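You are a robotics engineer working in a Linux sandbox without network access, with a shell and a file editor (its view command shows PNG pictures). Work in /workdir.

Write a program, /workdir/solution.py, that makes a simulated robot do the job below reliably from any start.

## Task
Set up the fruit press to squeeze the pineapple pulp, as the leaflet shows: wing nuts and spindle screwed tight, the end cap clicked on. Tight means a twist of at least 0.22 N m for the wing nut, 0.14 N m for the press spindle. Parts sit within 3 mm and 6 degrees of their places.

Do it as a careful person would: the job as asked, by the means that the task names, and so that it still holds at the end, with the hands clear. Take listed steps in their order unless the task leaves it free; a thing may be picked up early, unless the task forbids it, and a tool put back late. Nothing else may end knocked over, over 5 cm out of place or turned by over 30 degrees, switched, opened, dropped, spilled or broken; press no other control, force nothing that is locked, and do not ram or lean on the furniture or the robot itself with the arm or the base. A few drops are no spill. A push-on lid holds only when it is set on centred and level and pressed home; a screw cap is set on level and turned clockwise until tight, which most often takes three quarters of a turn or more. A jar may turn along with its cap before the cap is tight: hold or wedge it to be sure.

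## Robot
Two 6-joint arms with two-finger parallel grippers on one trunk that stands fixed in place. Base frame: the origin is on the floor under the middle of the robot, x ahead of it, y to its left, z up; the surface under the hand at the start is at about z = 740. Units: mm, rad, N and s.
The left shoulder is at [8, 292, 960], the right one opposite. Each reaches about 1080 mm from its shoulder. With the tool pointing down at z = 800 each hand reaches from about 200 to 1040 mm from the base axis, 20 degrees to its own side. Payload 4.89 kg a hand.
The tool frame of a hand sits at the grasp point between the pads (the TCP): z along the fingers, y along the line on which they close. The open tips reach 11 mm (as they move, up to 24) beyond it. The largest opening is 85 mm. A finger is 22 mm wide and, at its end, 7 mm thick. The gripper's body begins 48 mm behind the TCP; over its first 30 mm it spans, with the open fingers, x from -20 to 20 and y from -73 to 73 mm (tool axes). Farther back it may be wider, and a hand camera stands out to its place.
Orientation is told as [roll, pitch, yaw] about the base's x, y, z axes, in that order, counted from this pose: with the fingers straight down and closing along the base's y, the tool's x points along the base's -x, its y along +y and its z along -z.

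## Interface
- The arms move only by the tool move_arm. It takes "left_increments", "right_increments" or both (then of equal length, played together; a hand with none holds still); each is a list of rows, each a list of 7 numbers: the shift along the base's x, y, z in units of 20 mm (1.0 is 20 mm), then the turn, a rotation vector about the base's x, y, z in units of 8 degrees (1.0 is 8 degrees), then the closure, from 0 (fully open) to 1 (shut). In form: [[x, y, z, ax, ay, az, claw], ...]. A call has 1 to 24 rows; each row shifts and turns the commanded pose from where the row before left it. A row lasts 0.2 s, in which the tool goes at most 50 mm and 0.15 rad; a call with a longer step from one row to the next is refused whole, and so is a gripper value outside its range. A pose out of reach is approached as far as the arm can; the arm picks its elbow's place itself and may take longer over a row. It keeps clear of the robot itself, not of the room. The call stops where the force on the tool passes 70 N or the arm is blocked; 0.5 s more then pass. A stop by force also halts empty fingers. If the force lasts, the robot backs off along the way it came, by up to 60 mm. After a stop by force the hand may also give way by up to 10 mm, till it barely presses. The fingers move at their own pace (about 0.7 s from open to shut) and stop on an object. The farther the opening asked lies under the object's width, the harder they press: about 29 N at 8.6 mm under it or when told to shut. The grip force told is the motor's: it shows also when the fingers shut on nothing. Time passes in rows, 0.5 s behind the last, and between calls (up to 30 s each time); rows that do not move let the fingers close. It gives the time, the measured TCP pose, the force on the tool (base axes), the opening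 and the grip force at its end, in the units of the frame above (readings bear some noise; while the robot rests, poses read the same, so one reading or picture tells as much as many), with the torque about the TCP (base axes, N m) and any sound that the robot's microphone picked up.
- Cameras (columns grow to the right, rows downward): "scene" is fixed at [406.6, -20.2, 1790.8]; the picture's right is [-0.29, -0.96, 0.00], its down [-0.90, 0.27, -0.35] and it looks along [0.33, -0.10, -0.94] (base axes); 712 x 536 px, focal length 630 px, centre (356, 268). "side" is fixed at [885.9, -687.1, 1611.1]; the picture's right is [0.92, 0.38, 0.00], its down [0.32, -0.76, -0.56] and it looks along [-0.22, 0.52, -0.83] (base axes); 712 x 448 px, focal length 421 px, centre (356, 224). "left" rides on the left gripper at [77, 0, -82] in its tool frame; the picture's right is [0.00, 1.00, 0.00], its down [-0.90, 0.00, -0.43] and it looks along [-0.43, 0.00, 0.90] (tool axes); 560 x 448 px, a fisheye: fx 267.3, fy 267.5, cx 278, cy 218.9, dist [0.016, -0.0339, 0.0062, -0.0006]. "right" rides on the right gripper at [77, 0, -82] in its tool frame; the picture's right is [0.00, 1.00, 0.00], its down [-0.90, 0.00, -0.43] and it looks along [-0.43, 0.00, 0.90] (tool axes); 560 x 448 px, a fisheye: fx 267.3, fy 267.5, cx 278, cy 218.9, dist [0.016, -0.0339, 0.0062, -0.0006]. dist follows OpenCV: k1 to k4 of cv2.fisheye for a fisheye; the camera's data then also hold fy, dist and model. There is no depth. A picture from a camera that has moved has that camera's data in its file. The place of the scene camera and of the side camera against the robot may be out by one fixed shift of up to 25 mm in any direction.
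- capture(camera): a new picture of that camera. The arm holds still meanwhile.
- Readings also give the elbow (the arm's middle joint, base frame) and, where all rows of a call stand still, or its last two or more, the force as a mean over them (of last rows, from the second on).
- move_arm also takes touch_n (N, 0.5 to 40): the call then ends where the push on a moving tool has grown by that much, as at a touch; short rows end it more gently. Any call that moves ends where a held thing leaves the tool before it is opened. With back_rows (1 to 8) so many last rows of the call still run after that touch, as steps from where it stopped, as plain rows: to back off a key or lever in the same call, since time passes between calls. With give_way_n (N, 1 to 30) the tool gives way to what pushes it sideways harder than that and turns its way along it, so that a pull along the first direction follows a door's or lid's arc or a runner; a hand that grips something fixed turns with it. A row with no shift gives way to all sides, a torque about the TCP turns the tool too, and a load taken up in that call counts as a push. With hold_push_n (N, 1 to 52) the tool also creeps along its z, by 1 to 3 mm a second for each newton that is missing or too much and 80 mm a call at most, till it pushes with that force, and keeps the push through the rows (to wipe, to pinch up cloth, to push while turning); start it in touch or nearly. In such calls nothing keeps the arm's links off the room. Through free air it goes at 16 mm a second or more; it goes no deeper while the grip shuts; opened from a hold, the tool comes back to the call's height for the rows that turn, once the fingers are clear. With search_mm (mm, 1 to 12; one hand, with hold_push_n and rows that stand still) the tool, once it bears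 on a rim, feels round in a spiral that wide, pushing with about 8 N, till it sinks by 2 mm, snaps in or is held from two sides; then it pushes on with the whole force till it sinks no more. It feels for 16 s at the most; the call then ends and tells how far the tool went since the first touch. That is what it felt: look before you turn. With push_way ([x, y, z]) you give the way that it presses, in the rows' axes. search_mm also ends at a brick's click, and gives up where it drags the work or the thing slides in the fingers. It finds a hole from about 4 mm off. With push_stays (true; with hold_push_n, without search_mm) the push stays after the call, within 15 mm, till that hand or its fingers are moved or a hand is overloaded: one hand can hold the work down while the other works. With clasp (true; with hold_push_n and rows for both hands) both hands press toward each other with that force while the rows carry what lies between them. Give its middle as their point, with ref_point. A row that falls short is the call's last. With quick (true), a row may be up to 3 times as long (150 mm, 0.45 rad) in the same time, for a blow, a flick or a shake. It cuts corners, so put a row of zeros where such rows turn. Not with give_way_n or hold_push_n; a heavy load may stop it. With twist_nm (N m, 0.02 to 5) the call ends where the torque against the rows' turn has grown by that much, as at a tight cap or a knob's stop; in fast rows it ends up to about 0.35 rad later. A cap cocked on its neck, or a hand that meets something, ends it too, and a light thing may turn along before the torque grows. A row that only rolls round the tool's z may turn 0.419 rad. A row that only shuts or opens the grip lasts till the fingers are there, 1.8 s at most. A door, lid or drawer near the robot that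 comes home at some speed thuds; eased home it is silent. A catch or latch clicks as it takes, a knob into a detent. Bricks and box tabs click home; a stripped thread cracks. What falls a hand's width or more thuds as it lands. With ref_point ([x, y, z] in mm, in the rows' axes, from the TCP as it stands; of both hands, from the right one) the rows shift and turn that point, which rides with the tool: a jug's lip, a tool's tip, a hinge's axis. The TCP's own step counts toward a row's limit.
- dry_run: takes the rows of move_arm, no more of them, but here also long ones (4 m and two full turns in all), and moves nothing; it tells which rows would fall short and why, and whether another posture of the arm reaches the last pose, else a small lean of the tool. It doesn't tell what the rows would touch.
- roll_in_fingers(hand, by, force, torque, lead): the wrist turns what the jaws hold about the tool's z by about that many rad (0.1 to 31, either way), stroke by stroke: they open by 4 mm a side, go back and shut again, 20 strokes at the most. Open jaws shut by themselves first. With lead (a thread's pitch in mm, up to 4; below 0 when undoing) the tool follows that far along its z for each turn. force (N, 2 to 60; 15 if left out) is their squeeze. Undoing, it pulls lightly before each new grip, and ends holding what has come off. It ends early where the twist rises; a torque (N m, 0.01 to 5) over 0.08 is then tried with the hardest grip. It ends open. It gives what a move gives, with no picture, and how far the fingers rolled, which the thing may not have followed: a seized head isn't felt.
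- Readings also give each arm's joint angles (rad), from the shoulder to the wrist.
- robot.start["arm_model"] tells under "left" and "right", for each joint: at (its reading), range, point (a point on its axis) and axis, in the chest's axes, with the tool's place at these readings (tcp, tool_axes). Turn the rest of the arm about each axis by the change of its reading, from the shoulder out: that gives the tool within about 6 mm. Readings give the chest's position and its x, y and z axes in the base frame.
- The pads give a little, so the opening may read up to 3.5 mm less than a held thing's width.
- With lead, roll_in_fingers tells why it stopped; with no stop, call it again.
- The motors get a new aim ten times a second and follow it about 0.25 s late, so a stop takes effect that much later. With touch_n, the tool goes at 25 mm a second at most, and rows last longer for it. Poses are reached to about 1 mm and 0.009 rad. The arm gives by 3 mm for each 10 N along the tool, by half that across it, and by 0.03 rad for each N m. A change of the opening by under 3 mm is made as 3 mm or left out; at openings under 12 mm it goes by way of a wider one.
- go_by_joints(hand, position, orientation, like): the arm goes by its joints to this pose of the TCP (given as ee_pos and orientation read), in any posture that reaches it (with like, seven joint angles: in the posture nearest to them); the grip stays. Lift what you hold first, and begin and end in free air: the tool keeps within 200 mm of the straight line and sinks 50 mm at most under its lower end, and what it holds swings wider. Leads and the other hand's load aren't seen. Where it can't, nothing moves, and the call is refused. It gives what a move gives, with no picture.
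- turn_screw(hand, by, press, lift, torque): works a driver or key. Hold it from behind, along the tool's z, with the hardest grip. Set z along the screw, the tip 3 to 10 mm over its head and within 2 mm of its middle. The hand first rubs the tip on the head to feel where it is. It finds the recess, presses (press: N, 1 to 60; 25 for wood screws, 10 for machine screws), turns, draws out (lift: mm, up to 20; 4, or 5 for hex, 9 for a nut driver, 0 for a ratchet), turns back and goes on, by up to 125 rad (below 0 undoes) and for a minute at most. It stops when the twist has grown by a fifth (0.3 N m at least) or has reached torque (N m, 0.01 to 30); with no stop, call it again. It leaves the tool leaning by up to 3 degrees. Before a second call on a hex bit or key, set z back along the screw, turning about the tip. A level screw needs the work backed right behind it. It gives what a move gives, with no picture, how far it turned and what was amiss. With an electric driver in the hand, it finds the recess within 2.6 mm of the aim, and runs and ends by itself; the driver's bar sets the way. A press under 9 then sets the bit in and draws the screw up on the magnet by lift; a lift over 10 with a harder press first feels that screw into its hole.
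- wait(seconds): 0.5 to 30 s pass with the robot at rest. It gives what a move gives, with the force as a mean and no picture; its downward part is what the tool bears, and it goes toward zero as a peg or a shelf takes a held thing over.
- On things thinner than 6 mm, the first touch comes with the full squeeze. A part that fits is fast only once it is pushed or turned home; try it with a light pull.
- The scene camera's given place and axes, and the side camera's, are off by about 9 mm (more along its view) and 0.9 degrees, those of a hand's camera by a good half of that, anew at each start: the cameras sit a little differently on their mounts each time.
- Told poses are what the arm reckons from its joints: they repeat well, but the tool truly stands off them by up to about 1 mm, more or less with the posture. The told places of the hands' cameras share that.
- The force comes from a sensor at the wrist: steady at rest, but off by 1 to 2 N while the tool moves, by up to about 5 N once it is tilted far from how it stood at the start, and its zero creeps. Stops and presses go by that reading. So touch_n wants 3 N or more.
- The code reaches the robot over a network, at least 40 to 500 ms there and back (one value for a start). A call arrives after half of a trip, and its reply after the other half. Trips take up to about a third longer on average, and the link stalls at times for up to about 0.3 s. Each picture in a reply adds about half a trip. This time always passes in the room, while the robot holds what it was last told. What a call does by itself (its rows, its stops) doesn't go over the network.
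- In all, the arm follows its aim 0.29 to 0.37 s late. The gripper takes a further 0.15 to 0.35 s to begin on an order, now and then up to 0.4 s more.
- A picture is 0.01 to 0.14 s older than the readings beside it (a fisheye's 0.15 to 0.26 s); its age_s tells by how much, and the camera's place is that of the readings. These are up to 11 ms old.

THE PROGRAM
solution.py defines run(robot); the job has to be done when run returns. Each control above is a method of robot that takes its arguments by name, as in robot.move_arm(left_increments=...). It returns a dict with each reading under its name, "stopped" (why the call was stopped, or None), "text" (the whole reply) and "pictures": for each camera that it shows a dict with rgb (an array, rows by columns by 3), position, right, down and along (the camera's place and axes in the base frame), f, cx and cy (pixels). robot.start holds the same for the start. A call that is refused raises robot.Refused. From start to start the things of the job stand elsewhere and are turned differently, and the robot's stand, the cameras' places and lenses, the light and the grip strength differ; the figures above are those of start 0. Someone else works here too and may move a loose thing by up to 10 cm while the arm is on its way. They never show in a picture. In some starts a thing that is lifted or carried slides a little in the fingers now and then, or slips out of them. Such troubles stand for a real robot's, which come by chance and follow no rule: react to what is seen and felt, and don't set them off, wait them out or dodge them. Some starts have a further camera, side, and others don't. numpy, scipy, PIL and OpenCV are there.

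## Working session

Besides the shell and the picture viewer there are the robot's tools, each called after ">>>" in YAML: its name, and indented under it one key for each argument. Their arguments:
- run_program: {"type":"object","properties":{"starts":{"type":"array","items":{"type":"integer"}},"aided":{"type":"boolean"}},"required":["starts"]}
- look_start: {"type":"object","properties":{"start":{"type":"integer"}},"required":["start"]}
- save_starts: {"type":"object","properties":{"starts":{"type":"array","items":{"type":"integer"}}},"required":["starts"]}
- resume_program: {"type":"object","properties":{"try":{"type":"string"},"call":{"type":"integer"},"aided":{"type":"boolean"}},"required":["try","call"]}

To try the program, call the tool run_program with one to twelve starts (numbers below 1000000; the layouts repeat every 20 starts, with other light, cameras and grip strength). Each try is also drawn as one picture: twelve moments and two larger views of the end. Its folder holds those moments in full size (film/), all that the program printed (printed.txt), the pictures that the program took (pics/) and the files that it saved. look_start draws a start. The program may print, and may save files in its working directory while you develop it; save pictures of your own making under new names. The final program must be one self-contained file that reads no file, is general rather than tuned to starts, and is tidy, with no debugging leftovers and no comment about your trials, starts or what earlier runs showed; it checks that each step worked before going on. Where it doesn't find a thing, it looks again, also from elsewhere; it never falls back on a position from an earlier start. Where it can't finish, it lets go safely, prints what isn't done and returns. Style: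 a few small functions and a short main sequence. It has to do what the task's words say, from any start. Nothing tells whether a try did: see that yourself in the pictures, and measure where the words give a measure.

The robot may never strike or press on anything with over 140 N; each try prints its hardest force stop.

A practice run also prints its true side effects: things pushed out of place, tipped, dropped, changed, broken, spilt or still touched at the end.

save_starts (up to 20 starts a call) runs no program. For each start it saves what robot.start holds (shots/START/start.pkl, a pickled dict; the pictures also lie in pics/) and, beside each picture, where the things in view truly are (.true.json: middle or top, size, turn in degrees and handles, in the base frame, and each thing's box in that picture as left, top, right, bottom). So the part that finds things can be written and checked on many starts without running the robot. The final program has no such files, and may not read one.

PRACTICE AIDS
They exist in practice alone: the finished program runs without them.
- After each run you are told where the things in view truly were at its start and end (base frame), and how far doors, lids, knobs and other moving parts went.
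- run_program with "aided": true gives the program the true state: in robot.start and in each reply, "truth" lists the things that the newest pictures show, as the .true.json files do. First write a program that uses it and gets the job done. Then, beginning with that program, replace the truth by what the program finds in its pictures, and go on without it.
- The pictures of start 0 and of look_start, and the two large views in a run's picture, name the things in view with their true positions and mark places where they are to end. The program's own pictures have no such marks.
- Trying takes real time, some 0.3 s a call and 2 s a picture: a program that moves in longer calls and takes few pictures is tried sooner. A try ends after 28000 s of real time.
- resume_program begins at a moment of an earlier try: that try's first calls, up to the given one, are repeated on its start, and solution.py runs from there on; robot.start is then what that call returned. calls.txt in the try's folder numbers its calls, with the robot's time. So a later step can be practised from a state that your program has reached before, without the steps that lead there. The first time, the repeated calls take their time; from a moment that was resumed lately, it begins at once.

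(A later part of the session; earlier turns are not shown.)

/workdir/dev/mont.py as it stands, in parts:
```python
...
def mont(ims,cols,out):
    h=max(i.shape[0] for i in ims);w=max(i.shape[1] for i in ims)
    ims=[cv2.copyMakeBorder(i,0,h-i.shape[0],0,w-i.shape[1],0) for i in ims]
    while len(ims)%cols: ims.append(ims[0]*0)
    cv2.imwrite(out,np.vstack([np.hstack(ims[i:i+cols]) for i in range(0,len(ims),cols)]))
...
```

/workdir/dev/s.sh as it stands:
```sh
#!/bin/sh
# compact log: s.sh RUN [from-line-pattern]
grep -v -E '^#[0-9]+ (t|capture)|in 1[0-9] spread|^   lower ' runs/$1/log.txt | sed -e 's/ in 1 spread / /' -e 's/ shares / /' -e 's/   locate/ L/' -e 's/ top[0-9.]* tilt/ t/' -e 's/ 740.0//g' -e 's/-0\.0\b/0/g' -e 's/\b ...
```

>>> run_program:
  starts: [4,16,9,2,6,7,8,10,11,12,13,14]
  aided: true

```text
start 4: the program ran to its end; ended at 215 s after 102 calls; force stops 0; side effects: none; picture: runs/014_start4/film.png
truly, at the start (base frame, mm): press frame middle [544.0, -31.0, 858.0], turned -177.0 degrees; juice glass middle [656.0, 155.0, 765.0], turned 103.0 degrees; juice pan middle [806.0, 188.0, 753.0], turned -113.0 degrees; perforated sleeve middle [766.0, 348.0, 775.0], turned 98.0 degrees; pineapple pulp bundle middle [542.0, 180.0, 763.0], turned -100.0 degrees; wooden piston middle [597.0, 375.0, 763.0], turned 29.0 degrees; crossbar middle [612.0, -331.0, 752.0], turned -89.0 degrees; thick washer middle [526.0, -284.0, 758.0], turned -93.0 degrees; thick washer middle [523.0, -334.0, 758.0], turned -93.0 degrees; hand wheel middle [710.0, -455.0, 748.0], turned 176.0 degrees; wing nut middle [520.0, -389.0, 758.0], turned -3.0 degrees; wing nut middle [518.0, -438.0, 758.0], turned -3.0 degrees; press spindle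 middle [723.0, -124.0, 801.0], turned -103.0 degrees; end cap middle [515.0, -485.0, 757.0], turned -93.0 degrees; parts board middle [521.0, -384.0, 748.0], turned -93.0 degrees; leaflet middle [928.0, -298.0, 873.0], turned -78.0 degrees
truly, at the end (base frame, mm): press frame middle [544.0, -31.0, 858.0], turned -177.0 degrees; juice glass middle [541.0, 40.0, 771.0], turned 31.0 degrees; juice pan middle [545.0, -48.0, 823.0], turned -178.0 degrees; perforated sleeve middle [766.0, 348.0, 775.0], turned 98.0 degrees; pineapple pulp bundle middle [550.0, -67.0, 832.0], turned -109.0 degrees; wooden piston middle [597.0, 375.0, 763.0], turned 29.0 degrees; crossbar middle [612.0, -331.0, 752.0], turned -89.0 degrees; thick washer middle [526.0, -284.0, 758.0], turned -93.0 degrees; thick washer middle [523.0, -334.0, 758.0], turned -93.0 degrees; hand wheel middle [710.0, -455.0, 748.0], turned 176.0 degrees; wing nut middle [520.0, -389.0, 758.0], turned -3.0 degrees; wing nut middle [518.0, -438.0, 758.0], turned -3.0 degrees; press spindle middle [723.0, -124.0, 801.0], turned -103.0 degrees; end cap middle [515.0, -485.0, 757.0], turned -93.0 degrees; spindle block middle [723.0, -124.0, 762.0], turned -103.0 degrees; parts board middle [521.0, -384.0, 748.0], turned -93.0 degrees
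t214.4 #102 Stopped: the pulp is 5.2 mm and 0 degrees off its place. Not done: pulp, sleeve, piston, crossbar, washer, washer, wing nut, wing nut, spindle, wheel, cap.

start 16: the program ran to its end; ended at 1224 s after 630 calls; force stops 0; side effects: none; picture: runs/014_start16/film.png
truly, at the start (base frame, mm): press frame middle [796.0, 40.0, 858.0], turned -85.0 degrees; juice glass middle [608.0, 140.0, 765.0], turned 171.0 degrees; juice pan middle [841.0, 253.0, 753.0], turned 88.0 degrees; perforated sleeve middle [918.0, 396.0, 775.0], turned 6.0 degrees; pineapple pulp bundle middle [661.0, 285.0, 763.0], turned -91.0 degrees; wooden piston middle [643.0, 410.0, 763.0], turned -33.0 degrees; crossbar middle [747.0, -257.0, 752.0], turned -100.0 degrees; thick washer middle [603.0, -169.0, 758.0], turned -87.0 degrees; thick washer middle [605.0, -219.0, 758.0], turned -87.0 degrees; hand wheel middle [862.0, -395.0, 748.0], turned -82.0 degrees; wing nut middle [608.0, -274.0, 758.0], turned 3.0 degrees; wing nut middle [611.0, -324.0, 758.0], turned 3.0 degrees; press spindle middle [878.0, -248.0, 801.0], turned -99.0 degrees; end cap middle [614.0, -371.0, 757.0], turned -87.0 degrees; small saucer middle [661.0, 285.0, 748.0], turned -91.0 degrees; parts board middle [608.0, -269.0, 748.0], turned -87.0 degrees
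truly, at the end (base frame, mm): press frame middle [796.0, 40.0, 858.0], turned -85.0 degrees; juice glass middle [725.0, 35.0, 771.0], turned -169.0 degrees; juice pan middle [814.0, 42.0, 823.0], turned -85.0 degrees; perforated sleeve middle [830.0, 43.0, 849.0], turned -20.0 degrees; pineapple pulp bundle middle [829.0, 43.0, 832.0], turned -102.0 degrees; wooden piston middle [830.0, 42.0, 873.0], turned -59.0 degrees; crossbar middle [830.0, 43.0, 952.0], turned -86.0 degrees; thick washer middle [822.0, 133.0, 960.0], turned -74.0 degrees; thick washer middle [836.0, -47.0, 960.0], turned -71.0 degrees; hand wheel middle [831.0, 44.0, 990.0], turned -42.0 degrees; wing nut middle [822.0, 133.0, 973.0], turned 54.0 degrees; wing nut middle [836.0, -47.0, 973.0], turned 51.0 degrees; press spindle middle [830.0, 43.0, 954.0], turned -21.0 degrees; end cap middle [830.0, 43.0, 1009.0], turned -51.0 degrees; white bearing middle [630.0, -685.0, 758.0], turned -90.0 degrees; parts board middle [608.0, -269.0, 748.0], turned -87.0 degrees

start 9: the program ran to its end; ended at 151 s after 71 calls; force stops 0; side effects: none; picture: runs/014_start9/film.png
truly, at the start (base frame, mm): press frame middle [812.0, -89.0, 858.0], turned -107.0 degrees; juice glass middle [589.0, 104.0, 765.0], turned 60.0 degrees; juice pan middle [893.0, 158.0, 753.0], turned -87.0 degrees; perforated sleeve middle [878.0, 291.0, 775.0], turned 84.0 degrees; pineapple pulp bundle middle [631.0, 214.0, 763.0], turned -92.0 degrees; wooden piston middle [732.0, 333.0, 763.0], turned -109.0 degrees; crossbar middle [778.0, -362.0, 752.0], turned -77.0 degrees; thick washer middle [638.0, -295.0, 758.0], turned -96.0 degrees; thick washer middle [633.0, -345.0, 758.0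], turned -96.0 degrees; hand wheel middle [903.0, -533.0, 748.0], turned 53.0 degrees; wing nut middle [627.0, -400.0, 758.0], turned -6.0 degrees; wing nut middle [622.0, -450.0, 758.0], turned -6.0 degrees; press spindle middle [890.0, -284.0, 801.0], turned -96.0 degrees; end cap middle [617.0, -496.0, 757.0], turned -96.0 degrees; parts board middle [628.0, -395.0, 748.0], turned -96.0 degrees; small saucer middle [631.0, 214.0, 748.0], turned -92.0 degrees
truly, at the end (base frame, mm): press frame middle [812.0, -89.0, 858.0], turned -107.0 degrees; juice glass middle [744.0, -68.0, 771.0], turned 59.0 degrees; juice pan middle [828.0, -94.0, 823.0], turned -108.0 degrees; perforated sleeve middle [878.0, 291.0, 775.0], turned 84.0 degrees; pineapple pulp bundle middle [631.0, 214.0, 763.0], turned -92.0 degrees; wooden piston middle [732.0, 333.0, 763.0], turned -109.0 degrees; crossbar middle [778.0, -362.0, 752.0], turned -77.0 degrees; thick washer middle [638.0, -295.0, 758.0], turned -96.0 degrees; thick washer middle [633.0, -345.0, 758.0], turned -96.0 degrees; hand wheel middle [903.0, -533.0, 748.0], turned 53.0 degrees; wing nut middle [627.0, -400.0, 758.0], turned -6.0 degrees; wing nut middle [622.0, -450.0, 758.0], turned -6.0 degrees; press spindle middle [890.0, -284.0, 801.0], turned -96.0 degrees; end cap middle [617.0, -496.0, 757.0], turned -96.0 degrees; small saucer middle [631.0, 214.0, 748.0], turned -92.0 degrees; parts board middle [628.0, -395.0, 748.0], turned -96.0 degrees
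t150.6 #71 Stopped: the pan is 4.0 mm and 0 degrees off its place. Not done: pan, pulp, sleeve, piston, crossbar, washer, washer, wing nut, wing nut, spindle, wheel, cap.

start 2: the program ran to its end; ended at 949 s after 485 calls; force stops 0; side effects: none; picture: runs/014_start2/film.png
truly, at the start (base frame, mm): press frame middle [671.0, -164.0, 858.0], turned -95.0 degrees; juice glass middle [469.0, -66.0, 765.0], turned -124.0 degrees; juice pan middle [715.0, 81.0, 753.0], turned 167.0 degrees; perforated sleeve middle [895.0, 186.0, 775.0], turned -5.0 degrees; pineapple pulp bundle middle [510.0, 156.0, 763.0], turned -94.0 degrees; wooden piston middle [717.0, 233.0, 763.0], turned -169.0 degrees; crossbar middle [617.0, -427.0, 752.0], turned -95.0 degrees; thick washer middle [533.0, -336.0, 758.0], turned -96.0 degrees; thick washer middle [528.0, -386.0, 758.0], turned -96.0 degrees; hand wheel middle [785.0, -495.0, 748.0], turned -105.0 degrees; wing nut middle [521.0, -441.0, 758.0], turned -6.0 degrees; wing nut middle [516.0, -490.0, 758.0], turned -6.0 degrees; press spindle middle [734.0, -340.0, 801.0], turned -79.0 degrees; end cap middle [511.0, -537.0, 757.0], turned -96.0 degrees; parts board middle [522.0, -436.0, 748.0], turned -96.0 degrees; small saucer middle [510.0, 156.0, 748.0], turned -94.0 degrees
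truly, at the end (base frame, mm): press frame middle [670.0, -164.0, 858.0], turned -95.0 degrees; juice glass middle [600.0, -157.0, 771.0], turned -159.0 degrees; juice pan middle [689.0, -166.0, 823.0], turned -95.0 degrees; perforated sleeve middle [705.0, -168.0, 849.0], turned -41.0 degrees; wooden piston middle [704.0, -168.0, 873.0], turned 156.0 degrees; crossbar middle [703.0, -167.0, 952.0], turned 85.0 degrees; thick washer middle [712.0, -77.0, 960.0], turned -84.0 degrees; thick washer middle [695.0, -257.0, 960.0], turned -78.0 degrees; hand wheel middle [703.0, -167.0, 990.0], turned -78.0 degrees; wing nut middle [712.0, -78.0, 973.0], turned 98.0 degrees; wing nut middle [695.0, -257.0, 973.0], turned 81.0 degrees; press spindle middle [703.0, -167.0, 954.0], turned 86.0 degrees; end cap middle [703.0, -167.0, 1009.0], turned -48.0 degrees; parts board middle [522.0, -436.0, 748.0], turned -96.0 degrees; cracker tray middle [565.0, 615.0, 761.0], turned -90.0 degrees

start 6: the program ran to its end; ended at 980 s after 503 calls; force stops 0; side effects: none; picture: runs/014_start6/film.png
truly, at the start (base frame, mm): press frame middle [733.0, -118.0, 858.0], turned -82.0 degrees; juice glass middle [529.0, 62.0, 765.0], turned 62.0 degrees; juice pan middle [733.0, 121.0, 753.0], turned 86.0 degrees; perforated sleeve middle [678.0, 280.0, 775.0], turned -85.0 degrees; pineapple pulp bundle middle [562.0, 205.0, 763.0], turned -89.0 degrees; wooden piston middle [545.0, 325.0, 763.0], turned -90.0 degrees; crossbar middle [731.0, -383.0, 752.0], turned 175.0 degrees; thick washer middle [556.0, -260.0, 758.0], turned -100.0 degrees; thick washer middle [547.0, -310.0, 758.0], turned -100.0 degrees; hand wheel middle [700.0, -545.0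, 748.0], turned 159.0 degrees; wing nut middle [538.0, -364.0, 758.0], turned -10.0 degrees; wing nut middle [529.0, -413.0, 758.0], turned -10.0 degrees; press spindle middle [675.0, -304.0, 801.0], turned -103.0 degrees; end cap middle [521.0, -459.0, 757.0], turned -100.0 degrees; spindle block middle [675.0, -304.0, 762.0], turned -103.0 degrees; parts board middle [539.0, -359.0, 748.0], turned -100.0 degrees
truly, at the end (base frame, mm): press frame middle [732.0, -118.0, 858.0], turned -82.0 degrees; juice glass middle [663.0, -128.0, 771.0], turned 100.0 degrees; juice pan middle [749.0, -115.0, 823.0], turned -82.0 degrees; perforated sleeve middle [765.0, -113.0, 849.0], turned -109.0 degrees; pineapple pulp bundle middle [765.0, -113.0, 832.0], turned -99.0 degrees; wooden piston middle [765.0, -112.0, 873.0], turned -114.0 degrees; crossbar middle [765.0, -113.0, 952.0], turned -82.0 degrees; thick washer middle [753.0, -24.0, 960.0], turned -84.0 degrees; thick washer middle [778.0, -202.0, 960.0], turned -101.0 degrees; hand wheel middle [766.0, -114.0, 990.0], turned -158.0 degrees; wing nut middle [752.0, -24.0, 973.0], turned 101.0 degrees; wing nut middle [778.0, -203.0, 973.0], turned 83.0 degrees; press spindle middle [765.0, -113.0, 954.0], turned 60.0 degrees; end cap middle [765.0, -113.0, 1009.0], turned -68.0 degrees; parts board middle [539.0, -359.0, 748.0], turned -100.0 degrees; cracker tray middle [615.0, 665.0, 761.0], turned -90.0 degrees
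t143.0 #61 Trying again: the pan has slipped out of the fingers.

start 7: the program ran to its end; ended at 953 s after 483 calls; force stops 0; side effects: none; picture: runs/014_start7/film.png
truly, at the start (base frame, mm): press frame middle [586.0, -54.0, 858.0], turned -87.0 degrees; juice glass middle [400.0, -114.0, 765.0], turned -15.0 degrees; juice pan middle [624.0, 189.0, 753.0], turned 0.0 degrees; perforated sleeve middle [771.0, 170.0, 775.0], turned 24.0 degrees; pineapple pulp bundle middle [481.0, 245.0, 763.0], turned -97.0 degrees; wooden piston middle [440.0, 373.0, 763.0], turned 127.0 degrees; crossbar middle [556.0, -356.0, 752.0], turned -78.0 degrees; thick washer middle [421.0, -220.0, 758.0], turned -81.0 degrees; thick washer middle [428.0, -269.0, 758.0], turned -81.0 degrees; hand wheel middle [681.0, -402.0, 748.0], turned 3.0 degrees; wing nut middle [436.0, -324.0, 758.0], turned 9.0 degrees; wing nut middle [444.0, -373.0, 758.0], turned 9.0 degrees; press spindle middle [651.0, -287.0, 801.0], turned -113.0 degrees; end cap middle [451.0, -420.0, 757.0], turned -81.0 degrees; small saucer middle [481.0, 245.0, 748.0], turned -97.0 degrees; spindle block middle [651.0, -287.0, 762.0], turned -113.0 degrees
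truly, at the end (base frame, mm): press frame middle [586.0, -54.0, 858.0], turned -87.0 degrees; juice glass middle [516.0, -57.0, 771.0], turned -42.0 degrees; juice pan middle [604.0, -54.0, 823.0], turned -87.0 degrees; perforated sleeve middle [620.0, -53.0, 849.0], turned 12.0 degrees; pineapple pulp bundle middle [619.0, -53.0, 832.0], turned -125.0 degrees; wooden piston middle [620.0, -53.0, 873.0], turned 85.0 degrees; crossbar middle [619.0, -52.0, 952.0], turned 93.0 degrees; thick washer middle [615.0, 37.0, 960.0], turned -75.0 degrees; thick washer middle [625.0, -142.0, 960.0], turned -70.0 degrees; hand wheel middle [619.0, -52.0, 990.0], turned 45.0 degrees; wing nut middle [615.0, 38.0, 973.0], turned 99.0 degrees; wing nut middle [624.0, -142.0, 973.0], turned 90.0 degrees; press spindle middle [619.0, -52.0, 954.0], turned 52.0 degrees; end cap middle [619.0, -52.0, 1009.0], turned -37.0 degrees; parts board middle [436.0, -319.0, 748.0], turned -81.0 degrees; white bearing middle [430.0, -735.0, 758.0], turned -90.0 degrees

start 8: the program ran to its end; ended at 143 s after 66 calls; force stops 0; side effects: none; picture: runs/014_start8/film.png
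truly, at the start (base frame, mm): press frame middle [723.0, 69.0, 858.0], turned 93.0 degrees; juice glass middle [546.0, 446.0, 765.0], turned -176.0 degrees; juice pan middle [760.0, 276.0, 753.0], turned -93.0 degrees; perforated sleeve middle [837.0, 428.0, 775.0], turned 133.0 degrees; pineapple pulp bundle middle [582.0, 299.0, 763.0], turned -77.0 degrees; wooden piston middle [699.0, 424.0, 763.0], turned 3.0 degrees; crossbar middle [713.0, -174.0, 752.0], turned -78.0 degrees; thick washer middle [610.0, -102.0, 758.0], turned -103.0 degrees; thick washer middle [599.0, -151.0, 758.0], turned -103.0 degrees; hand wheel middle [757.0, -394.0, 748.0], turned -125.0 degrees; wing nut middle [587.0, -205.0, 758.0], turned -13.0 degrees; wing nut middle [576.0, -254.0, 758.0], turned -13.0 degrees; press spindle middle [840.0, -185.0, 801.0], turned -81.0 degrees; end cap middle [566.0, -299.0, 757.0], turned -103.0 degrees; parts board middle [588.0, -200.0, 748.0], turned -103.0 degrees; small saucer middle [582.0, 299.0, 748.0], turned -77.0 degrees
truly, at the end (base frame, mm): press frame middle [723.0, 69.0, 858.0], turned 93.0 degrees; juice glass middle [546.0, 446.0, 765.0], turned -176.0 degrees; juice pan middle [760.0, 276.0, 753.0], turned -93.0 degrees; perforated sleeve middle [837.0, 428.0, 775.0], turned 133.0 degrees; pineapple pulp bundle middle [582.0, 299.0, 763.0], turned -77.0 degrees; wooden piston middle [699.0, 424.0, 763.0], turned 3.0 degrees; crossbar middle [713.0, -174.0, 752.0], turned -78.0 degrees; thick washer middle [610.0, -102.0, 758.0], turned -103.0 degrees; thick washer middle [599.0, -151.0, 758.0], turned -103.0 degrees; hand wheel middle [757.0, -394.0, 748.0], turned -125.0 degrees; wing nut middle [587.0, -205.0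, 758.0], turned -13.0 degrees; wing nut middle [576.0, -254.0, 758.0], turned -13.0 degrees; press spindle middle [840.0, -185.0, 801.0], turned -81.0 degrees; end cap middle [566.0, -299.0, 757.0], turned -103.0 degrees; parts board middle [588.0, -200.0, 748.0], turned -103.0 degrees; small saucer middle [582.0, 299.0, 748.0], turned -77.0 degrees
t142.7 #66 Stopped: not to be seen: saucer. Not done: glass, pan, pulp, sleeve, piston, crossbar, washer, washer, wing nut, wing nut, spindle, wheel, cap.

start 10: the program ran to its end; ended at 1012 s after 480 calls; force stops 0; side effects: none; picture: runs/014_start10/film.png
truly, at the start (base frame, mm): press frame middle [514.0, 4.0, 858.0], turned -174.0 degrees; juice glass middle [624.0, 233.0, 765.0], turned 102.0 degrees; juice pan middle [784.0, 160.0, 753.0], turned -157.0 degrees; perforated sleeve middle [669.0, 339.0, 775.0], turned -126.0 degrees; pineapple pulp bundle middle [442.0, 301.0, 763.0], turned -107.0 degrees; wooden piston middle [467.0, 424.0, 763.0], turned -96.0 degrees; crossbar middle [541.0, -346.0, 752.0], turned -97.0 degrees; thick washer middle [408.0, -163.0, 758.0], turned -85.0 degrees; thick washer middle [413.0, -213.0, 758.0], turned -85.0 degrees; hand wheel middle [694.0, -274.0, 748.0], turned 125.0 degrees; wing nut middle [417.0, -268.0, 758.0], turned 5.0 degrees; wing nut middle [421.0, -317.0, 758.0], turned 5.0 degrees; press spindle middle [711.0, -127.0, 801.0], turned -95.0 degrees; end cap middle [425.0, -364.0, 757.0], turned -85.0 degrees; small saucer middle [442.0, 301.0, 748.0], turned -107.0 degrees; leaflet middle [892.0, -331.0, 873.0], turned -88.0 degrees
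truly, at the end (base frame, mm): press frame middle [514.0, 4.0, 858.0], turned -174.0 degrees; juice glass middle [507.0, 73.0, 771.0], turned 19.0 degrees; juice pan middle [517.0, -13.0, 823.0], turned -174.0 degrees; perforated sleeve middle [519.0, -30.0, 849.0], turned -165.0 degrees; pineapple pulp bundle middle [518.0, -29.0, 832.0], turned -146.0 degrees; wooden piston middle [518.0, -30.0, 873.0], turned -150.0 degrees; crossbar middle [517.0, -30.0, 952.0], turned -173.0 degrees; thick washer middle [608.0, -20.0, 960.0], turned -80.0 degrees; thick washer middle [429.0, -40.0, 960.0], turned -80.0 degrees; hand wheel middle [517.0, -30.0, 990.0], turned 157.0 degrees; wing nut middle [607.0, -19.0, 973.0], turned 96.0 degrees; wing nut middle [428.0, -39.0, 973.0], turned 70.0 degrees; press spindle middle [517.0, -30.0, 954.0], turned 72.0 degrees; end cap middle [517.0, -30.0, 1009.0], turned -29.0 degrees; small saucer middle [442.0, 301.0, 748.0], turned -107.0 degrees; white bearing middle [430.0, -685.0, 758.0], turned -90.0 degrees

start 11: the program ran to its end; ended at 1031 s after 510 calls; force stops 0; side effects: none; picture: runs/014_start11/film.png
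truly, at the start (base frame, mm): press frame middle [666.0, 36.0, 858.0], turned 88.0 degrees; juice glass middle [486.0, -21.0, 765.0], turned -12.0 degrees; juice pan middle [867.0, 233.0, 753.0], turned -4.0 degrees; perforated sleeve middle [824.0, 419.0, 775.0], turned -52.0 degrees; pineapple pulp bundle middle [542.0, 278.0, 763.0], turned -121.0 degrees; wooden piston middle [517.0, 417.0, 763.0], turned -96.0 degrees; crossbar middle [685.0, -235.0, 752.0], turned -98.0 degrees; thick washer middle [502.0, -108.0, 758.0], turned -91.0 degrees; thick washer middle [501.0, -158.0, 758.0], turned -91.0 degrees; hand wheel middle [814.0, -301.0, 748.0], turned 1.0 degrees; wing nut middle [499.0, -213.0, 758.0], turned -1.0 degrees; wing nut middle [498.0, -263.0, 758.0], turned -1.0 degrees; press spindle middle [804.0, -166.0, 801.0], turned -106.0 degrees; end cap middle [497.0, -310.0, 757.0], turned -91.0 degrees; small saucer middle [542.0, 278.0, 748.0], turned -121.0 degrees; parts board middle [500.0, -208.0, 748.0], turned -91.0 degrees
truly, at the end (base frame, mm): press frame middle [666.0, 36.0, 858.0], turned 88.0 degrees; juice glass middle [736.0, 33.0, 771.0], turned -50.0 degrees; juice pan middle [649.0, 36.0, 823.0], turned 88.0 degrees; perforated sleeve middle [633.0, 36.0, 849.0], turned -99.0 degrees; pineapple pulp bundle middle [634.0, 36.0, 832.0], turned -137.0 degrees; wooden piston middle [633.0, 36.0, 873.0], turned -131.0 degrees; crossbar middle [633.0, 37.0, 952.0], turned -92.0 degrees; thick washer middle [629.0, -54.0, 960.0], turned -80.0 degrees; thick washer middle [635.0, 126.0, 960.0], turned -65.0 degrees; hand wheel middle [634.0, 37.0, 990.0], turned 31.0 degrees; wing nut middle [630.0, -53.0, 973.0], turned 109.0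 degrees; wing nut middle [636.0, 127.0, 973.0], turned 108.0 degrees; press spindle middle [633.0, 37.0, 954.0], turned 58.0 degrees; end cap middle [633.0, 37.0, 1009.0], turned -60.0 degrees; white bearing middle [530.0, -635.0, 758.0], turned -90.0 degrees; white bearing middle [580.0, -635.0, 758.0], turned -90.0 degrees
t145.6 #61 Trying again: the pan has slipped out of the fingers.

start 12: the program ran to its end; ended at 1009 s after 475 calls; force stops 0; side effects: none; picture: runs/014_start12/film.png
truly, at the start (base frame, mm): press frame middle [721.0, -104.0, 858.0], turned -85.0 degrees; juice glass middle [524.0, -63.0, 765.0], turned -27.0 degrees; juice pan middle [809.0, 114.0, 753.0], turned -81.0 degrees; perforated sleeve middle [781.0, 273.0, 775.0], turned -169.0 degrees; pineapple pulp bundle middle [579.0, 152.0, 763.0], turned -58.0 degrees; wooden piston middle [599.0, 293.0, 763.0], turned -67.0 degrees; crossbar middle [654.0, -445.0, 752.0], turned 77.0 degrees; thick washer middle [499.0, -256.0, 758.0], turned -90.0 degrees; thick washer middle [499.0, -306.0, 758.0], turned -90.0 degrees; hand wheel middle [792.0, -445.0, 748.0], turned -163.0 degrees; wing nut middle [499.0, -361.0, 758.0], turned 0.0 degrees; wing nut middle [499.0, -411.0, 758.0], turned 0.0 degrees; press spindle middle [794.0, -304.0, 801.0], turned -88.0 degrees; end cap middle [499.0, -458.0, 757.0], turned -90.0 degrees; small saucer middle [579.0, 152.0, 748.0], turned -58.0 degrees; parts board middle [499.0, -356.0, 748.0], turned -90.0 degrees
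truly, at the end (base frame, mm): press frame middle [721.0, -104.0, 858.0], turned -85.0 degrees; juice glass middle [650.0, -110.0, 771.0], turned -51.0 degrees; juice pan middle [737.0, -103.0, 823.0], turned -85.0 degrees; perforated sleeve middle [753.0, -102.0, 849.0], turned 166.0 degrees; pineapple pulp bundle middle [753.0, -102.0, 832.0], turned -68.0 degrees; wooden piston middle [754.0, -102.0, 873.0], turned -92.0 degrees; crossbar middle [753.0, -100.0, 952.0], turned -85.0 degrees; thick washer middle [746.0, -11.0, 960.0], turned -86.0 degrees; thick washer middle [762.0, -190.0, 960.0], turned -85.0 degrees; hand wheel middle [753.0, -100.0, 990.0], turned -141.0 degrees; wing nut middle [746.0, -11.0, 973.0], turned 95.0 degrees; wing nut middle [762.0, -191.0, 973.0], turned 80.0 degrees; press spindle middle [753.0, -100.0, 954.0], turned 85.0 degrees; end cap middle [753.0, -100.0, 1009.0], turned -52.0 degrees; parts board middle [499.0, -356.0, 748.0], turned -90.0 degrees; cracker tray middle [615.0, 665.0, 761.0], turned -90.0 degrees

start 13: the program ran to its end; ended at 930 s after 513 calls; force stops 0; side effects: none; picture: runs/014_start13/film.png
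truly, at the start (base frame, mm): press frame middle [685.0, -3.0, 858.0], turned 81.0 degrees; juice glass middle [505.0, -27.0, 765.0], turned 128.0 degrees; juice pan middle [772.0, 236.0, 753.0], turned -89.0 degrees; perforated sleeve middle [802.0, 397.0, 775.0], turned -114.0 degrees; pineapple pulp bundle middle [549.0, 296.0, 763.0], turned -109.0 degrees; wooden piston middle [486.0, 159.0, 763.0], turned -126.0 degrees; crossbar middle [645.0, -259.0, 752.0], turned -84.0 degrees; thick washer middle [514.0, -186.0, 758.0], turned -86.0 degrees; thick washer middle [517.0, -236.0, 758.0], turned -86.0 degrees; hand wheel middle [706.0, -450.0, 748.0], turned -154.0 degrees; wing nut middle [521.0, -291.0, 758.0], turned 4.0 degrees; wing nut middle [524.0, -341.0, 758.0], turned 4.0 degrees; press spindle middle [726.0, -211.0, 801.0], turned -78.0 degrees; end cap middle [527.0, -388.0, 757.0], turned -86.0 degrees; parts board middle [521.0, -286.0, 748.0], turned -86.0 degrees; small saucer middle [549.0, 296.0, 748.0], turned -109.0 degrees
truly, at the end (base frame, mm): press frame middle [685.0, -3.0, 858.0], turned 81.0 degrees; juice glass middle [756.0, -15.0, 771.0], turned 91.0 degrees; juice pan middle [669.0, -1.0, 823.0], turned 81.0 degrees; perforated sleeve middle [654.0, 2.0, 849.0], turned -169.0 degrees; wooden piston middle [654.0, 1.0, 873.0], turned -138.0 degrees; crossbar middle [653.0, 1.0, 952.0], turned 81.0 degrees; thick washer middle [639.0, -87.0, 960.0], turned -86.0 degrees; thick washer middle [667.0, 90.0, 960.0], turned -55.0 degrees; hand wheel middle [652.0, 1.0, 990.0], turned -108.0 degrees; wing nut middle [638.0, -87.0, 973.0], turned 93.0 degrees; wing nut middle [667.0, 91.0, 973.0], turned 107.0 degrees; press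 spindle middle [653.0, 1.0, 954.0], turned 82.0 degrees; end cap middle [653.0, 1.0, 1009.0], turned -44.0 degrees; white bearing middle [530.0, -685.0, 758.0], turned -90.0 degrees; small saucer middle [549.0, 296.0, 748.0], turned -109.0 degrees; parts board middle [521.0, -286.0, 748.0], turned -86.0 degrees
t388.0 #215 Trying again: the wing nut has slipped out of the fingers.

start 14: the program ran to its end; ended at 225 s after 88 calls; force stops 0; side effects: press pan is still touched; picture: runs/014_start14/film.png
truly, at the start (base frame, mm): press frame middle [771.0, 58.0, 858.0], turned -71.0 degrees; juice glass middle [592.0, 463.0, 765.0], turned -100.0 degrees; juice pan middle [857.0, 301.0, 753.0], turned -84.0 degrees; perforated sleeve middle [789.0, 446.0, 775.0], turned 162.0 degrees; pineapple pulp bundle middle [630.0, 278.0, 763.0], turned -91.0 degrees; wooden piston middle [682.0, 465.0, 763.0], turned -94.0 degrees; crossbar middle [749.0, -246.0, 752.0], turned -91.0 degrees; thick washer middle [655.0, -126.0, 758.0], turned -93.0 degrees; thick washer middle [653.0, -176.0, 758.0], turned -93.0 degrees; hand wheel middle [869.0, -269.0, 748.0], turned -125.0 degrees; wing nut middle [650.0, -231.0, 758.0], turned -3.0 degrees; wing nut middle [647.0, -281.0, 758.0], turned -3.0 degrees; press spindle middle [887.0, -158.0, 801.0], turned -88.0 degrees; end cap middle [644.0, -328.0, 757.0], turned -93.0 degrees; small saucer middle [630.0, 279.0, 748.0], turned -91.0 degrees; parts board middle [650.0, -226.0, 748.0], turned -93.0 degrees
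truly, at the end (base frame, mm): press frame middle [771.0, 58.0, 858.0], turned -71.0 degrees; juice glass middle [704.0, 36.0, 771.0], turned -93.0 degrees; juice pan middle [790.0, 59.0, 837.0], turned -72.0 degrees; perforated sleeve middle [789.0, 446.0, 775.0], turned 162.0 degrees; pineapple pulp bundle middle [630.0, 278.0, 763.0], turned -91.0 degrees; wooden piston middle [682.0, 465.0, 763.0], turned -94.0 degrees; crossbar middle [749.0, -246.0, 752.0], turned -91.0 degrees; thick washer middle [655.0, -126.0, 758.0], turned -93.0 degrees; thick washer middle [653.0, -176.0, 758.0], turned -93.0 degrees; hand wheel middle [869.0, -269.0, 748.0], turned -125.0 degrees; wing nut middle [650.0, -231.0, 758.0], turned -3.0 degrees; wing nut middle [647.0, -281.0, 758.0], turned -3.0 degrees; press spindle middle [887.0, -158.0, 801.0], turned -88.0 degrees; end cap middle [644.0, -328.0, 757.0], turned -93.0 degrees; spindle block middle [887.0, -158.0, 762.0], turned -88.0 degrees; parts board middle [650.0, -226.0, 748.0], turned -93.0 degrees
t224.7 #88 Stopped: the pan does not go into its place. Not done: pan, pulp, sleeve, piston, crossbar, washer, washer, wing nut, wing nut, spindle, wheel, cap.
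```

```bash
cd /workdir; for s in 4 9 8 14; do echo "--- $s"; dev/s.sh 014_start$s | cut -c1-210 | tail -n 22; done
```

```text
--- 4
   lowered pan True off[0.5 -0.5 -0.3 0 0.2 -0.3]
 L frame in 2 spread 8 [0.67] [545.8 -63.8 -177.3] moved[0.2 0.5 0.2]  TRUE[545.7 -64.0 -177.0] t0
 L pan in 2 spread 8 [0.85] [545.9 -64.8 810.0 -177.8] moved[0.1 -1.0 0]  TRUE[545.6 -64.0 810.0 -178.0] t0
   free fit [545.8 -64.9 809.8 0.2 -0.5 -177.9] 0.86
PRINT The pan is in place.
== pulp: left grasp[0 0 28.8 0 0 -15.0] yaw -13
 L pulp 8 [0.49] NONE  TRUE[542.0 180.0 745.0 -100.0] t0
 L pulp in 3 spread 140 [0.71 0.42 0.78 0.32] [543.3 178.9 745.0 0] moved[0.6 0.7 0]  TRUE[542.0 180.0 745.0 -100.0] t0
== pulp: left grasp[0 0 28.8 0 0 -15.0] yaw -13
 L pulp 8 [0.66] [542.4 179.9 745.0 0] moved[-0.9 1.1 0]  TRUE[542.0 180.0 745.0 -100.0] t0
   hold pulp share 0.65 [-0.7 0 -28.8 0 0 15.0] change [0 0 0 0 0 0] at[542.5 180.4 745.1 -0.1 -0.3 -0.1]  TRUE[543.0 180.0 745.0 -100.0] t0
   hold pulp share 0.77 [-0.7 0 -28.8 0 0 15.0] change [0 0 0 0 0 0] at[592.5 -39.6 1010.5 -0.4 -0.1 -12.9]  TRUE[596.0 -41.0 1011.0 -109.0] t1
   hold pulp share 0.72 [-0.7 0 -28.8 0 0 15.0] change [0 0 0 0 0 0] at[551.2 -118.6 1011.2 0.2 0 -12.5]  TRUE[555.0 -120.0 1011.0 -109.0] t2
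 L frame in 2 spread 8 [0.72] [545.7 -64.0 -177.3] moved[-0.1 -0.2 0]  TRUE[545.7 -64.0 -177.0] t0
   support [545.7 -64.8 810.0 -178.1] moved[-0.1 0.1] 0.82
   hold pulp share 0.44 [-0.7 0 -28.8 0 0 15.0] change [0 0 0 0 0 0] at[546.3 -64.2 841.7 0.1 0 -13.0]  TRUE[550.0 -66.0 842.0 -109.0] t1
   lowered pulp True off[0.8 -0.4 -0.3 0 0 0.3]
 L frame in 2 spread 8 [0.72] [545.6 -64.0 -177.4] moved[-0.1 0 -0.1]  TRUE[545.7 -64.0 -177.0] t0
   support [545.8 -64.7 810.0 -177.6] moved[0.2 0.1] 0.83
 L pulp in 2 spread 8 [0.74] [550.0 -67.9 814.0 -12.5] moved[4.1 -3.2 0]  TRUE[550.0 -67.0 814.0 -109.0] t0
   free fit [549.5 -67.9 814.2 -0.5 1.0 -12.5] 0.77
PRINT Stopped: the pulp is 5.2 mm and 0 degrees off its place. Not done: pulp, sleeve, piston, crossbar, washer, washer, wing nut, wing nut, spindle, wheel, cap.
--- 9
   hold glass share 0.83 [-0.1 0 -44.6 0 0 15.0] change [0 0 0 0 0 0] at[589.0 105.0 740.8 -0.1 0 0.3]  TRUE[589.0 104.0 60.0] t0
   hold glass share 0.81 [-0.1 0 -44.6 0 0 15.0] change [0 0 0 0 0 0] at[781.3 -31.9 995.8 0 0.1 -2.2]  TRUE[781.0 -33.0 995.0 57.0] t0
   hold glass share 0.80 [-0.1 0 -44.6 0 0 15.0] change [0 0 0 0 0 0] at[734.4 -100.9 995.1 0 0.1 -2.2]  TRUE[734.0 -102.0 994.0 57.0] t0
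 L frame in 2 spread 8 [0.84] [843.2 -98.0 -107.1] moved[0.4 0.7 0]  TRUE[843.6 -98.6 -107.0] t0
   hold glass share 0.33 [-0.1 0 -44.6 0 0 15.0] change [0 0 0 0 0 0] at[744.3 -66.7 769.7 0 -0.4 -1.7]  TRUE[744.0 -68.0 774.0 60.0] t1
   lowered glass True off[-0.2 0.4 -4.6 0 0.1 -0.1]
 L frame in 2 spread 8 [0.76] [843.3 -98.0 -107.2] moved[0.1 0 -0.1]  TRUE[843.6 -98.6 -107.0] t0
 L glass in 2 spread 8 [0.92] [744.2 -67.2 746.0 -2.2] moved[0.2 0.1 0]  TRUE[744.0 -68.0 746.0 59.0] t0
   free fit [743.8 -67.1 746.5 0.1 0.3 -2.2] 0.92
PRINT The glass is in place.
== pan: left grasp[-29.8 -56.1 34.9 0 0 152.0] yaw -107
 L pan 8 [0.86] [908.7 159.9 -87.3] moved[0.5 0.1 -0.2]  TRUE[909.0 158.8 -87.0] t0
   hold pan share 0.87 [-1.1 -63.5 -35.6 0.4 -0.1 -153.6] change [-0.9 0 -0.7 0.4 -0.1 -1.6] at[908.0 159.3 739.0 0.2 0.2 -88.9]  TRUE[907.0 158.3 -89.0] t0
   hold pan share 0.59 [-1.1 -63.5 -35.6 0.4 -0.1 -153.6] change [0 0 0 0 0 0] at[831.1 -45.4 1003.3 0 0.3 -107.0]  TRUE[830.3 -45.7 1003.0 -107.0] t1
   hold pan share 0.58 [-1.1 -63.5 -35.6 0.4 -0.1 -153.6] change [0 0 0 0 0 0] at[830.7 -66.4 1004.0 0 -0.1 -107.5]  TRUE[829.3 -66.7 1004.0 -107.0] t1
 L frame in 2 spread 8 [0.68] [843.3 -97.9 -107.2] moved[0 0.1 0]  TRUE[843.6 -98.6 -107.0] t0
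   hold pan share 0.66 [-1.1 -62.5 -35.5 -0.4 1.0 -153.2] change [-0.1 1.0 0.1 -0.9 1.0 0.4] at[842.3 -97.6 839.3 -0.6 1.0 -106.6]  TRUE[842.3 -98.7 839.0 -107.0] t1
   lowered pan True off[0.1 0.1 0.6 0.2 0 -0.1]
 L frame in 2 spread 8 [0.69] [843.1 -97.5 -107.2] moved[-0.2 0.4 0]  TRUE[843.6 -98.6 -107.0] t0
 L pan in 2 spread 8 [0.57] [839.3 -96.6 810.0 -107.4] moved[-3.9 0.9 -0.2]  TRUE[843.2 -98.9 810.0 -108.0] t0
   free fit [840.6 -96.4 812.6 1.8 2.6 -107.4] 0.65
PRINT Stopped: the pan is 4.0 mm and 0 degrees off its place. Not done: pan, pulp, sleeve, piston, crossbar, washer, washer, wing nut, wing nut, spindle, wheel, cap.
--- 8
   mount left [6.28 -9.56 3.30 0.75 0.16 0.16] frame[691.1 67.0 0 0 92.5]
 L frame in 3 spread 3 [0.73] [691.1 66.9 92.5] moved[0 -0.1 0]  TRUE[690.0 67.3 93.0] t0
   mount right [5.95 -5.04 -2.26 -0.18 0.28 -0.38] frame[689.9 67.7 0 0 92.8]
 L frame in 3 spread 3 [0.76] [689.9 67.7 92.8] moved[0 0 0]  TRUE[690.0 67.3 93.0] t0
 L saucer in 8 spread (350, 620) [0.55 0.34 0.35 0.36] NONE 
 L saucer in 8 spread (350, 620) [0.49 0.39 0.29 0.33] NONE 
PRINT Stopped: not to be seen: saucer. Not done: glass, pan, pulp, sleeve, piston, crossbar, washer, washer, wing nut, wing nut, spindle, wheel, cap.
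--- 14
 L glass in 2 spread 8 [0.76] [704.8 35.9 746.0 3.3] moved[0.5 0.2 0]  TRUE[704.0 36.0 746.0 -93.0] t0
   free fit [705.2 36.0 745.5 0.2 -0.4 3.3] 0.75
PRINT The glass is in place.
== pan: left grasp[29.8 -56.1 34.9 0 0 28.0] yaw -71
 L pan 8 [0.79] [873.7 302.3 -84.4] moved[0 -0.3 -0.2]  TRUE[872.9 302.7 -84.0] t0
   hold pan share 0.81 [-1.2 63.1 -35.4 0.2 0.1 -26.3] change [-1.4 -0.4 -0.4 0.2 0.1 1.7] at[872.7 303.3 740.2 0.4 0.5 -83.0]  TRUE[871.9 302.9 -83.0] t0
   hold pan share 0.72 [-1.4 61.5 -35.7 -0.7 -1.3 -26.2] change [-0.2 -1.7 -0.3 -0.9 -1.4 0.1] at[853.6 78.1 1004.8 -0.5 -1.1 -71.1]  TRUE[853.9 79.7 1001.0 -69.0] t1
   hold pan share 0.68 [-2.2 57.3 -31.5 -2.5 -2.0 -27.9] change [-0.8 -4.1 4.2 -1.8 -0.7 -1.7] at[788.7 12.9 1009.6 -1.9 -0.8 -72.9]  TRUE[792.8 17.0 1004.0 -68.0] t0
 L frame in 2 spread 8 [0.62] [802.8 69.5 -71.5] moved[0 0.7 0]  TRUE[802.2 68.7 -71.0] t0
   hold pan share 0.73 [-1.9 58.1 -32.4 -2.2 -2.0 -27.5] change [0.3 0.7 -0.8 0.3 0 0.4] at[803.6 70.2 837.3 0.4 0 -71.3]  TRUE[806.7 73.3 828.0 -67.0] t2
   lowered pan False off[-7.9 -0.8 5.2 -0.3 -0.5 -3.2]
   hold pan share 0.73 [-2.1 59.5 -32.1 -2.0 -0.9 -26.5] change [-0.2 1.4 0.3 0.1 1.1 0.9] at[856.5 81.9 1011.7 0.2 1.2 -70.5]  TRUE[858.7 83.3 1004.0 -67.0] t2
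   hold pan share 0.67 [-2.5 56.9 -29.1 -3.0 -1.4 -27.7] change [-0.4 -2.6 3.0 -0.9 -0.5 -1.2] at[789.7 14.2 1013.0 -0.9 -0.4 -72.6]  TRUE[793.7 18.3 1004.0 -67.0] t1
 L frame in 2 spread 8 [0.65] [802.7 69.2 -71.5] moved[-0.1 -0.3 -0.1]  TRUE[802.2 68.7 -71.0] t0
   hold pan share 0.66 [-2.5 57.7 -30.5 -2.6 -1.0 -27.1] change [0 0.9 -1.4 0.3 0.3 0.6] at[803.5 70.3 837.0 0.4 0.4 -70.7]  TRUE[806.6 73.5 827.0 -66.0] t2
   lowered pan False off[-6.3 -0.4 7.0 -0.1 -0.2 -0.6]
   hold pan share 0.67 [-2.2 58.2 -30.0 -2.9 -0.5 -26.7] change [0.3 0.4 0.4 -0.3 0.6 0.4] at[855.9 80.7 1012.2 -0.2 0.7 -70.9]  TRUE[858.7 83.3 1003.0 -67.0] t2
   hold pan share 0.66 [-2.4 57.1 -29.1 -3.2 -0.5 -27.4] change [-0.2 -1.0 0.9 -0.3 0 -0.7] at[791.0 15.1 1014.6 -0.1 0 -72.3]  TRUE[795.8 18.0 1005.0 -68.0] t2
 L frame in 2 spread 8 [0.64] [802.7 69.3 -71.5] moved[0 0.1 0]  TRUE[802.2 68.7 -71.0] t0
   hold pan share 0.73 [-2.0 59.8 -31.8 -2.2 -0.1 -26.2] change [0.4 2.7 -2.7 1.0 0.4 1.2] at[805.7 70.7 835.0 1.0 0.4 -70.2]  TRUE[807.7 72.3 828.0 -67.0] t2
   lowered pan False off[-3.0 -2.3 3.4 -0.9 -0.6 -3.1]
PRINT Stopped: the pan does not go into its place. Not done: pan, pulp, sleeve, piston, crossbar, washer, washer, wing nut, wing nut, spindle, wheel, cap.
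```

```bash
cd /workdir && cat dev/mont.py && ls runs/014_start14 runs/014_start9 | tr '\n' ' ' && grep -n 'saucer' runs/014_start8/log.txt && for s in 6 11 13; do grep -B3 -A30 'left the tool' runs/014_start$s/log.txt | grep -E 'left the tool|DROPTRUTH (juice pan|wing nut)|touch_n|g[1-9][0-9]' | cut -c1-200| head -8; done
```

```text
import sys,pickle,cv2,numpy as np
def mont(ims,cols,out):
    h=max(i.shape[0] for i in ims);w=max(i.shape[1] for i in ims)
    ims=[cv2.copyMakeBorder(i,0,h-i.shape[0],0,w-i.shape[1],0) for i in ims]
    while len(ims)%cols: ims.append(ims[0]*0)
    cv2.imwrite(out,np.vstack([np.hstack(ims[i:i+cols]) for i in range(0,len(ims),cols)]))
def load(n,run='002_start0'): return pickle.load(open(f'/workdir/runs/{run}/v_{n}.pkl','rb'))
def crop(n,half=110,z=3,c=(278,219),run='002_start0'):
    im=load(n,run)['rgb'][...,::-1]
    return cv2.resize(im[c[1]-half:c[1]+half,c[0]-half:c[0]+half],None,fx=z,fy=z,interpolation=cv2.INTER_CUBIC)
runs/014_start14: calls.txt film film.png h_037.pkl h_040.pkl h_042.pkl h_044.pkl h_057.pkl h_060.pkl h_062.pkl h_064.pkl h_070.pkl h_072.pkl h_074.pkl h_080.pkl h_082.pkl h_084.pkl log.txt o_033_glas.jpg o_037_held.jpg o_040_held.jpg o_042_fram.jpg o_042_held.jpg o_044_held.jpg o_051_fram.jpg o_051_glas.jpg o_053_pan.jpg o_057_held.jpg o_060_held.jpg o_062_fram.jpg o_062_held.jpg o_064_held.jpg o_070_held.jpg o_072_fram.jpg o_072_held.jpg o_074_held.jpg o_080_held.jpg o_082_fram.jpg o_082_held.jpg o_084_held.jpg pics printed.txt solution.py  runs/014_start9: calls.txt film film.png h_037.pkl h_040.pkl h_042.pkl h_044.pkl h_057.pkl h_060.pkl h_062.pkl h_064.pkl log.txt o_033_glas.jpg o_037_held.jpg o_040_held.jpg o_042_fram.jpg o_042_held.jpg o_044_held.jpg o_051_fram.jpg o_051_glas.jpg o_053_pan.jpg o_057_held.jpg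 o_060_held.jpg o_062_fram.jpg o_062_held.jpg o_064_held.jpg o_071_fram.jpg o_071_pan.jpg pics printed.txt solution.py 37:   locate saucer in 14 spread (350, 620) shares [0.54 0.40 0.35 0.30] NONE 
62:   locate saucer in 8 spread (350, 620) shares [0.55 0.34 0.35 0.36] NONE 
81:   locate saucer in 8 spread (350, 620) shares [0.49 0.39 0.29 0.33] NONE 
82:PRINT Stopped: not to be seen: saucer. Not done: glass, pan, pulp, sleeve, piston, crossbar, washer, washer, wing nut, wing nut, spindle, wheel, cap.
#58 t141.4 L 5r d[0.5 -0.2 40.4] a[0.2 0.2 -0.2] -> [775.5 148.7 814.7][0.1 -0.2 114.2] F[1.5 0.2 -2.4] M[0.03 0.11 -0.03] w3.2 g24.1
#59 t143.0 L 24r d[-37.3 -189.7 225.3] a[-0.1 0.1 -122.4] -> [775.6 148.7 942.3][0.3 -0.2 114.2] F[1.2 0.3 0.1] M[-0.05 0.16 -0.01] w0.0 g22.4 stopped in row 5 (left hand): the held thing left the too
   DROPTRUTH juice pan [772.0, 154.0, 753.0] [740.0, 766.0] tilt 0 yaw 82.0
   DROPTRUTH wing nut [538.0, -364.0, 758.0] [748.0, 769.0] tilt 0 yaw -10.0
   DROPTRUTH wing nut [529.0, -413.0, 758.0] [748.0, 769.0] tilt 0 yaw -10.0
#57 t143.4 L 1r d[0.0 0.0 0.0] a[0.0 0.0 0.0] -> [895.2 306.0 775.2][0.0 -0.4 -25.6] F[-0.1 0.6 0.3] M[-0.15 -0.01 -0.06] w1.6 g25.7
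#59 t145.6 L 4r d[0.1 -0.0 39.7] a[0.2 0.4 0.2] -> [896.0 305.8 814.5][0.3 0.3 -25.1] F[0.0 0.2 -0.1] M[-0.06 -0.02 -0.02] w0.0 g25.3 stopped in row 4 (left hand): the held thing left the tool; the co
   DROPTRUTH juice pan [870.0, 236.0, 753.0] [740.0, 766.0] tilt 0 yaw -3.0
   DROPTRUTH wing nut [499.0, -213.0, 758.0] [748.0, 769.0] tilt 0 yaw -1.0
   DROPTRUTH wing nut [498.0, -263.0, 758.0] [748.0, 769.0] tilt 0 yaw -1.0
#212 t385.4 R 5r d[0.2 0.6 40.3] a[0.3 -0.1 -0.0] -> [520.2 -290.6 815.5][-0.2 -0.4 4.7] F[0.5 0.0 0.0] M[-0.02 0.08 -0.03] w17.9 g32.7
#213 t388.0 R 24r d[65.7 215.9 224.5] a[-0.2 0.4 105.9] -> [530.1 -258.9 1040.3][-0.1 0.0 19.8] F[0.8 -0.3 0.1] M[0.04 0.11 -0.02] w5.5 g0.0 heard: thud stopped in row 11 (right hand): the held thing 
   DROPTRUTH juice pan [670.0, -1.0, 823.0] [810.0, 836.0] tilt 0 yaw 81.0
   DROPTRUTH wing nut [517.0, -292.0, 758.0] [748.0, 769.0] tilt 0 yaw -86.0
   DROPTRUTH wing nut [524.0, -341.0, 758.0] [748.0, 769.0] tilt 0 yaw 4.0
```

```bash
cd /workdir/dev && python3 -c "
from mont import *
r='/workdir/runs/014_start'
mont([cv2.imread(r+n) for n in ['14/o_057_held.jpg','14/o_060_held.jpg','14/o_062_held.jpg','14/o_064_held.jpg','9/o_071_pan.jpg','4/'+[f for f in sorted(__import__('os').listdir(r+'4')) if 'held' in f][-1]]],3,'/tmp/m.png')"; sed -n '/== pan/,/lowered/p' ../runs/014_start14/log.txt | grep -E '^#.* t' | cut -c1-190; sed -n '/== pan/,/left the tool/p' ../runs/014_start11/log.txt | cut -c1-200 | tail -n 8
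```

```text
#52 t133.0 L 20r d[58.8 181.0 -207.4] a[-0.4 0.1 -74.4] -> [820.4 267.3 832.7][-0.3 0.0 -56.1] F[0.0 0.2 0.2] M[-0.04 0.01 -0.02] w15.2 g0.1
#54 t134.5 L 2r d[0.4 -0.2 -23.8] a[0.2 -0.2 -0.3] -> [821.2 266.6 809.0][0.1 -0.2 -56.1] F[0.1 -0.1 0.0] M[0.02 0.03 -0.01] w15.2 g0.0
#55 t136.9 L 8r d[-0.4 0.5 -34.1] a[0.1 0.2 -0.3] touch_n=6 -> [820.5 267.5 775.2][0.4 0.2 -56.6] F[-0.1 -0.3 0.2] M[0.03 0.00 0.00] w15.2 g0.0
#56 t138.3 L 1r d[0.0 0.0 0.0] a[0.0 0.0 0.0] -> [820.5 267.4 775.2][0.3 0.2 -56.7] F[0.4 -0.5 0.0] M[0.02 0.05 -0.03] w3.3 g18.5
#58 t140.3 L 4r d[0.3 -0.3 39.7] a[-0.3 0.1 0.3] -> [820.8 267.7 814.0][-0.6 0.0 -56.7] F[0.1 -0.4 -2.3] M[-0.01 0.10 -0.03] w3.3 g18.7
#59 t144.2 L 16r d[-8.7 -233.7 226.0] a[0.2 -0.3 11.6] -> [811.1 33.4 1040.2][0.3 0.0 -44.9] F[0.3 -0.2 -2.0] M[-0.06 0.12 -0.02] w2.3 g17.5
#61 t146.4 L 5r d[-62.0 -62.7 -0.2] a[1.2 -0.1 -0.3] -> [749.7 -30.0 1040.0][1.1 0.8 -44.9] F[0.1 0.0 -2.6] M[-0.08 0.10 -0.01] w2.3 g18.0
#63 t150.2 L 12r d[14.4 54.9 -173.7] a[1.3 -1.6 1.4] -> [763.9 25.5 866.3][3.2 0.6 -43.8] F[0.5 -0.3 -2.0] M[-0.05 0.13 -0.01] w2.3 g18.1
#65 t151.9 L 3r d[-0.8 -0.6 -6.9] a[-0.1 0.3 -0.1] -> [763.0 25.0 859.1][3.0 0.6 -43.8] F[0.1 -0.2 -1.5] M[-0.08 0.09 0.00] w2.3 g17.8
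#66 t154.0 L 11r d[0.1 -0.1 -28.7] a[-0.0 0.2 -0.1] touch_n=4 -> [762.9 25.2 847.5][3.2 0.6 -43.8] F[0.0 -0.2 -1.3] M[0.00 0.01 -0.02] w2.3 g17.1 stopped in row 7 (left hand): the force on t
#67 t170.2 L 3r d[0.0 0.0 0.0] a[0.0 0.0 0.0] hold_push_n=8 search_mm=4 -> [755.2 24.1 844.6][2.5 0.3 -47.1] F[-0.8 -1.6 8.1] M[-0.13 0.08 0.00] w2.0 g17.9 the left tool went since the first
#508 t1025.6 R 5r d[45.6 61.0 -48.4] a[0.0 0.0 0.0] -> [679.2 97.6 1059.0][0.0 -0.3 30.0] F[0.4 0.2 -0.2] M[-0.02 -0.02 -0.01] w35.9 g0.1
#509 capture right
   locate frame in 2 spread 8 shares [0.73] [633.0 36.5 740.0 88.2] moved[0.2 0.1 0.1]  TRUE[633.0 37.2 740.0 88.0] top976.0 tilt0
   support [633.1 36.5 898.0 75.1] moved[-0.7 -0.0] 0.24
   locate cap in 2 spread 8 shares [0.83] [633.7 36.5 999.0 -60.0] moved[-0.2 -0.0 0.0]  TRUE[633.0 37.0 999.0 -60.0] top1018.0 tilt0
   free fit [633.4 36.6 999.2 -0.7 0.5 -60.0] 0.81
PRINT The cap is in place.
#510 t1030.7 R 18r d[-249.2 -577.6 21.0] a[-0.1 0.3 -30.0] -> [429.3 -479.6 1079.8][-0.1 0.3 0.1] F[0.4 1.0 0.2] M[-0.13 0.00 -0.01] w35.9 g0.0
```

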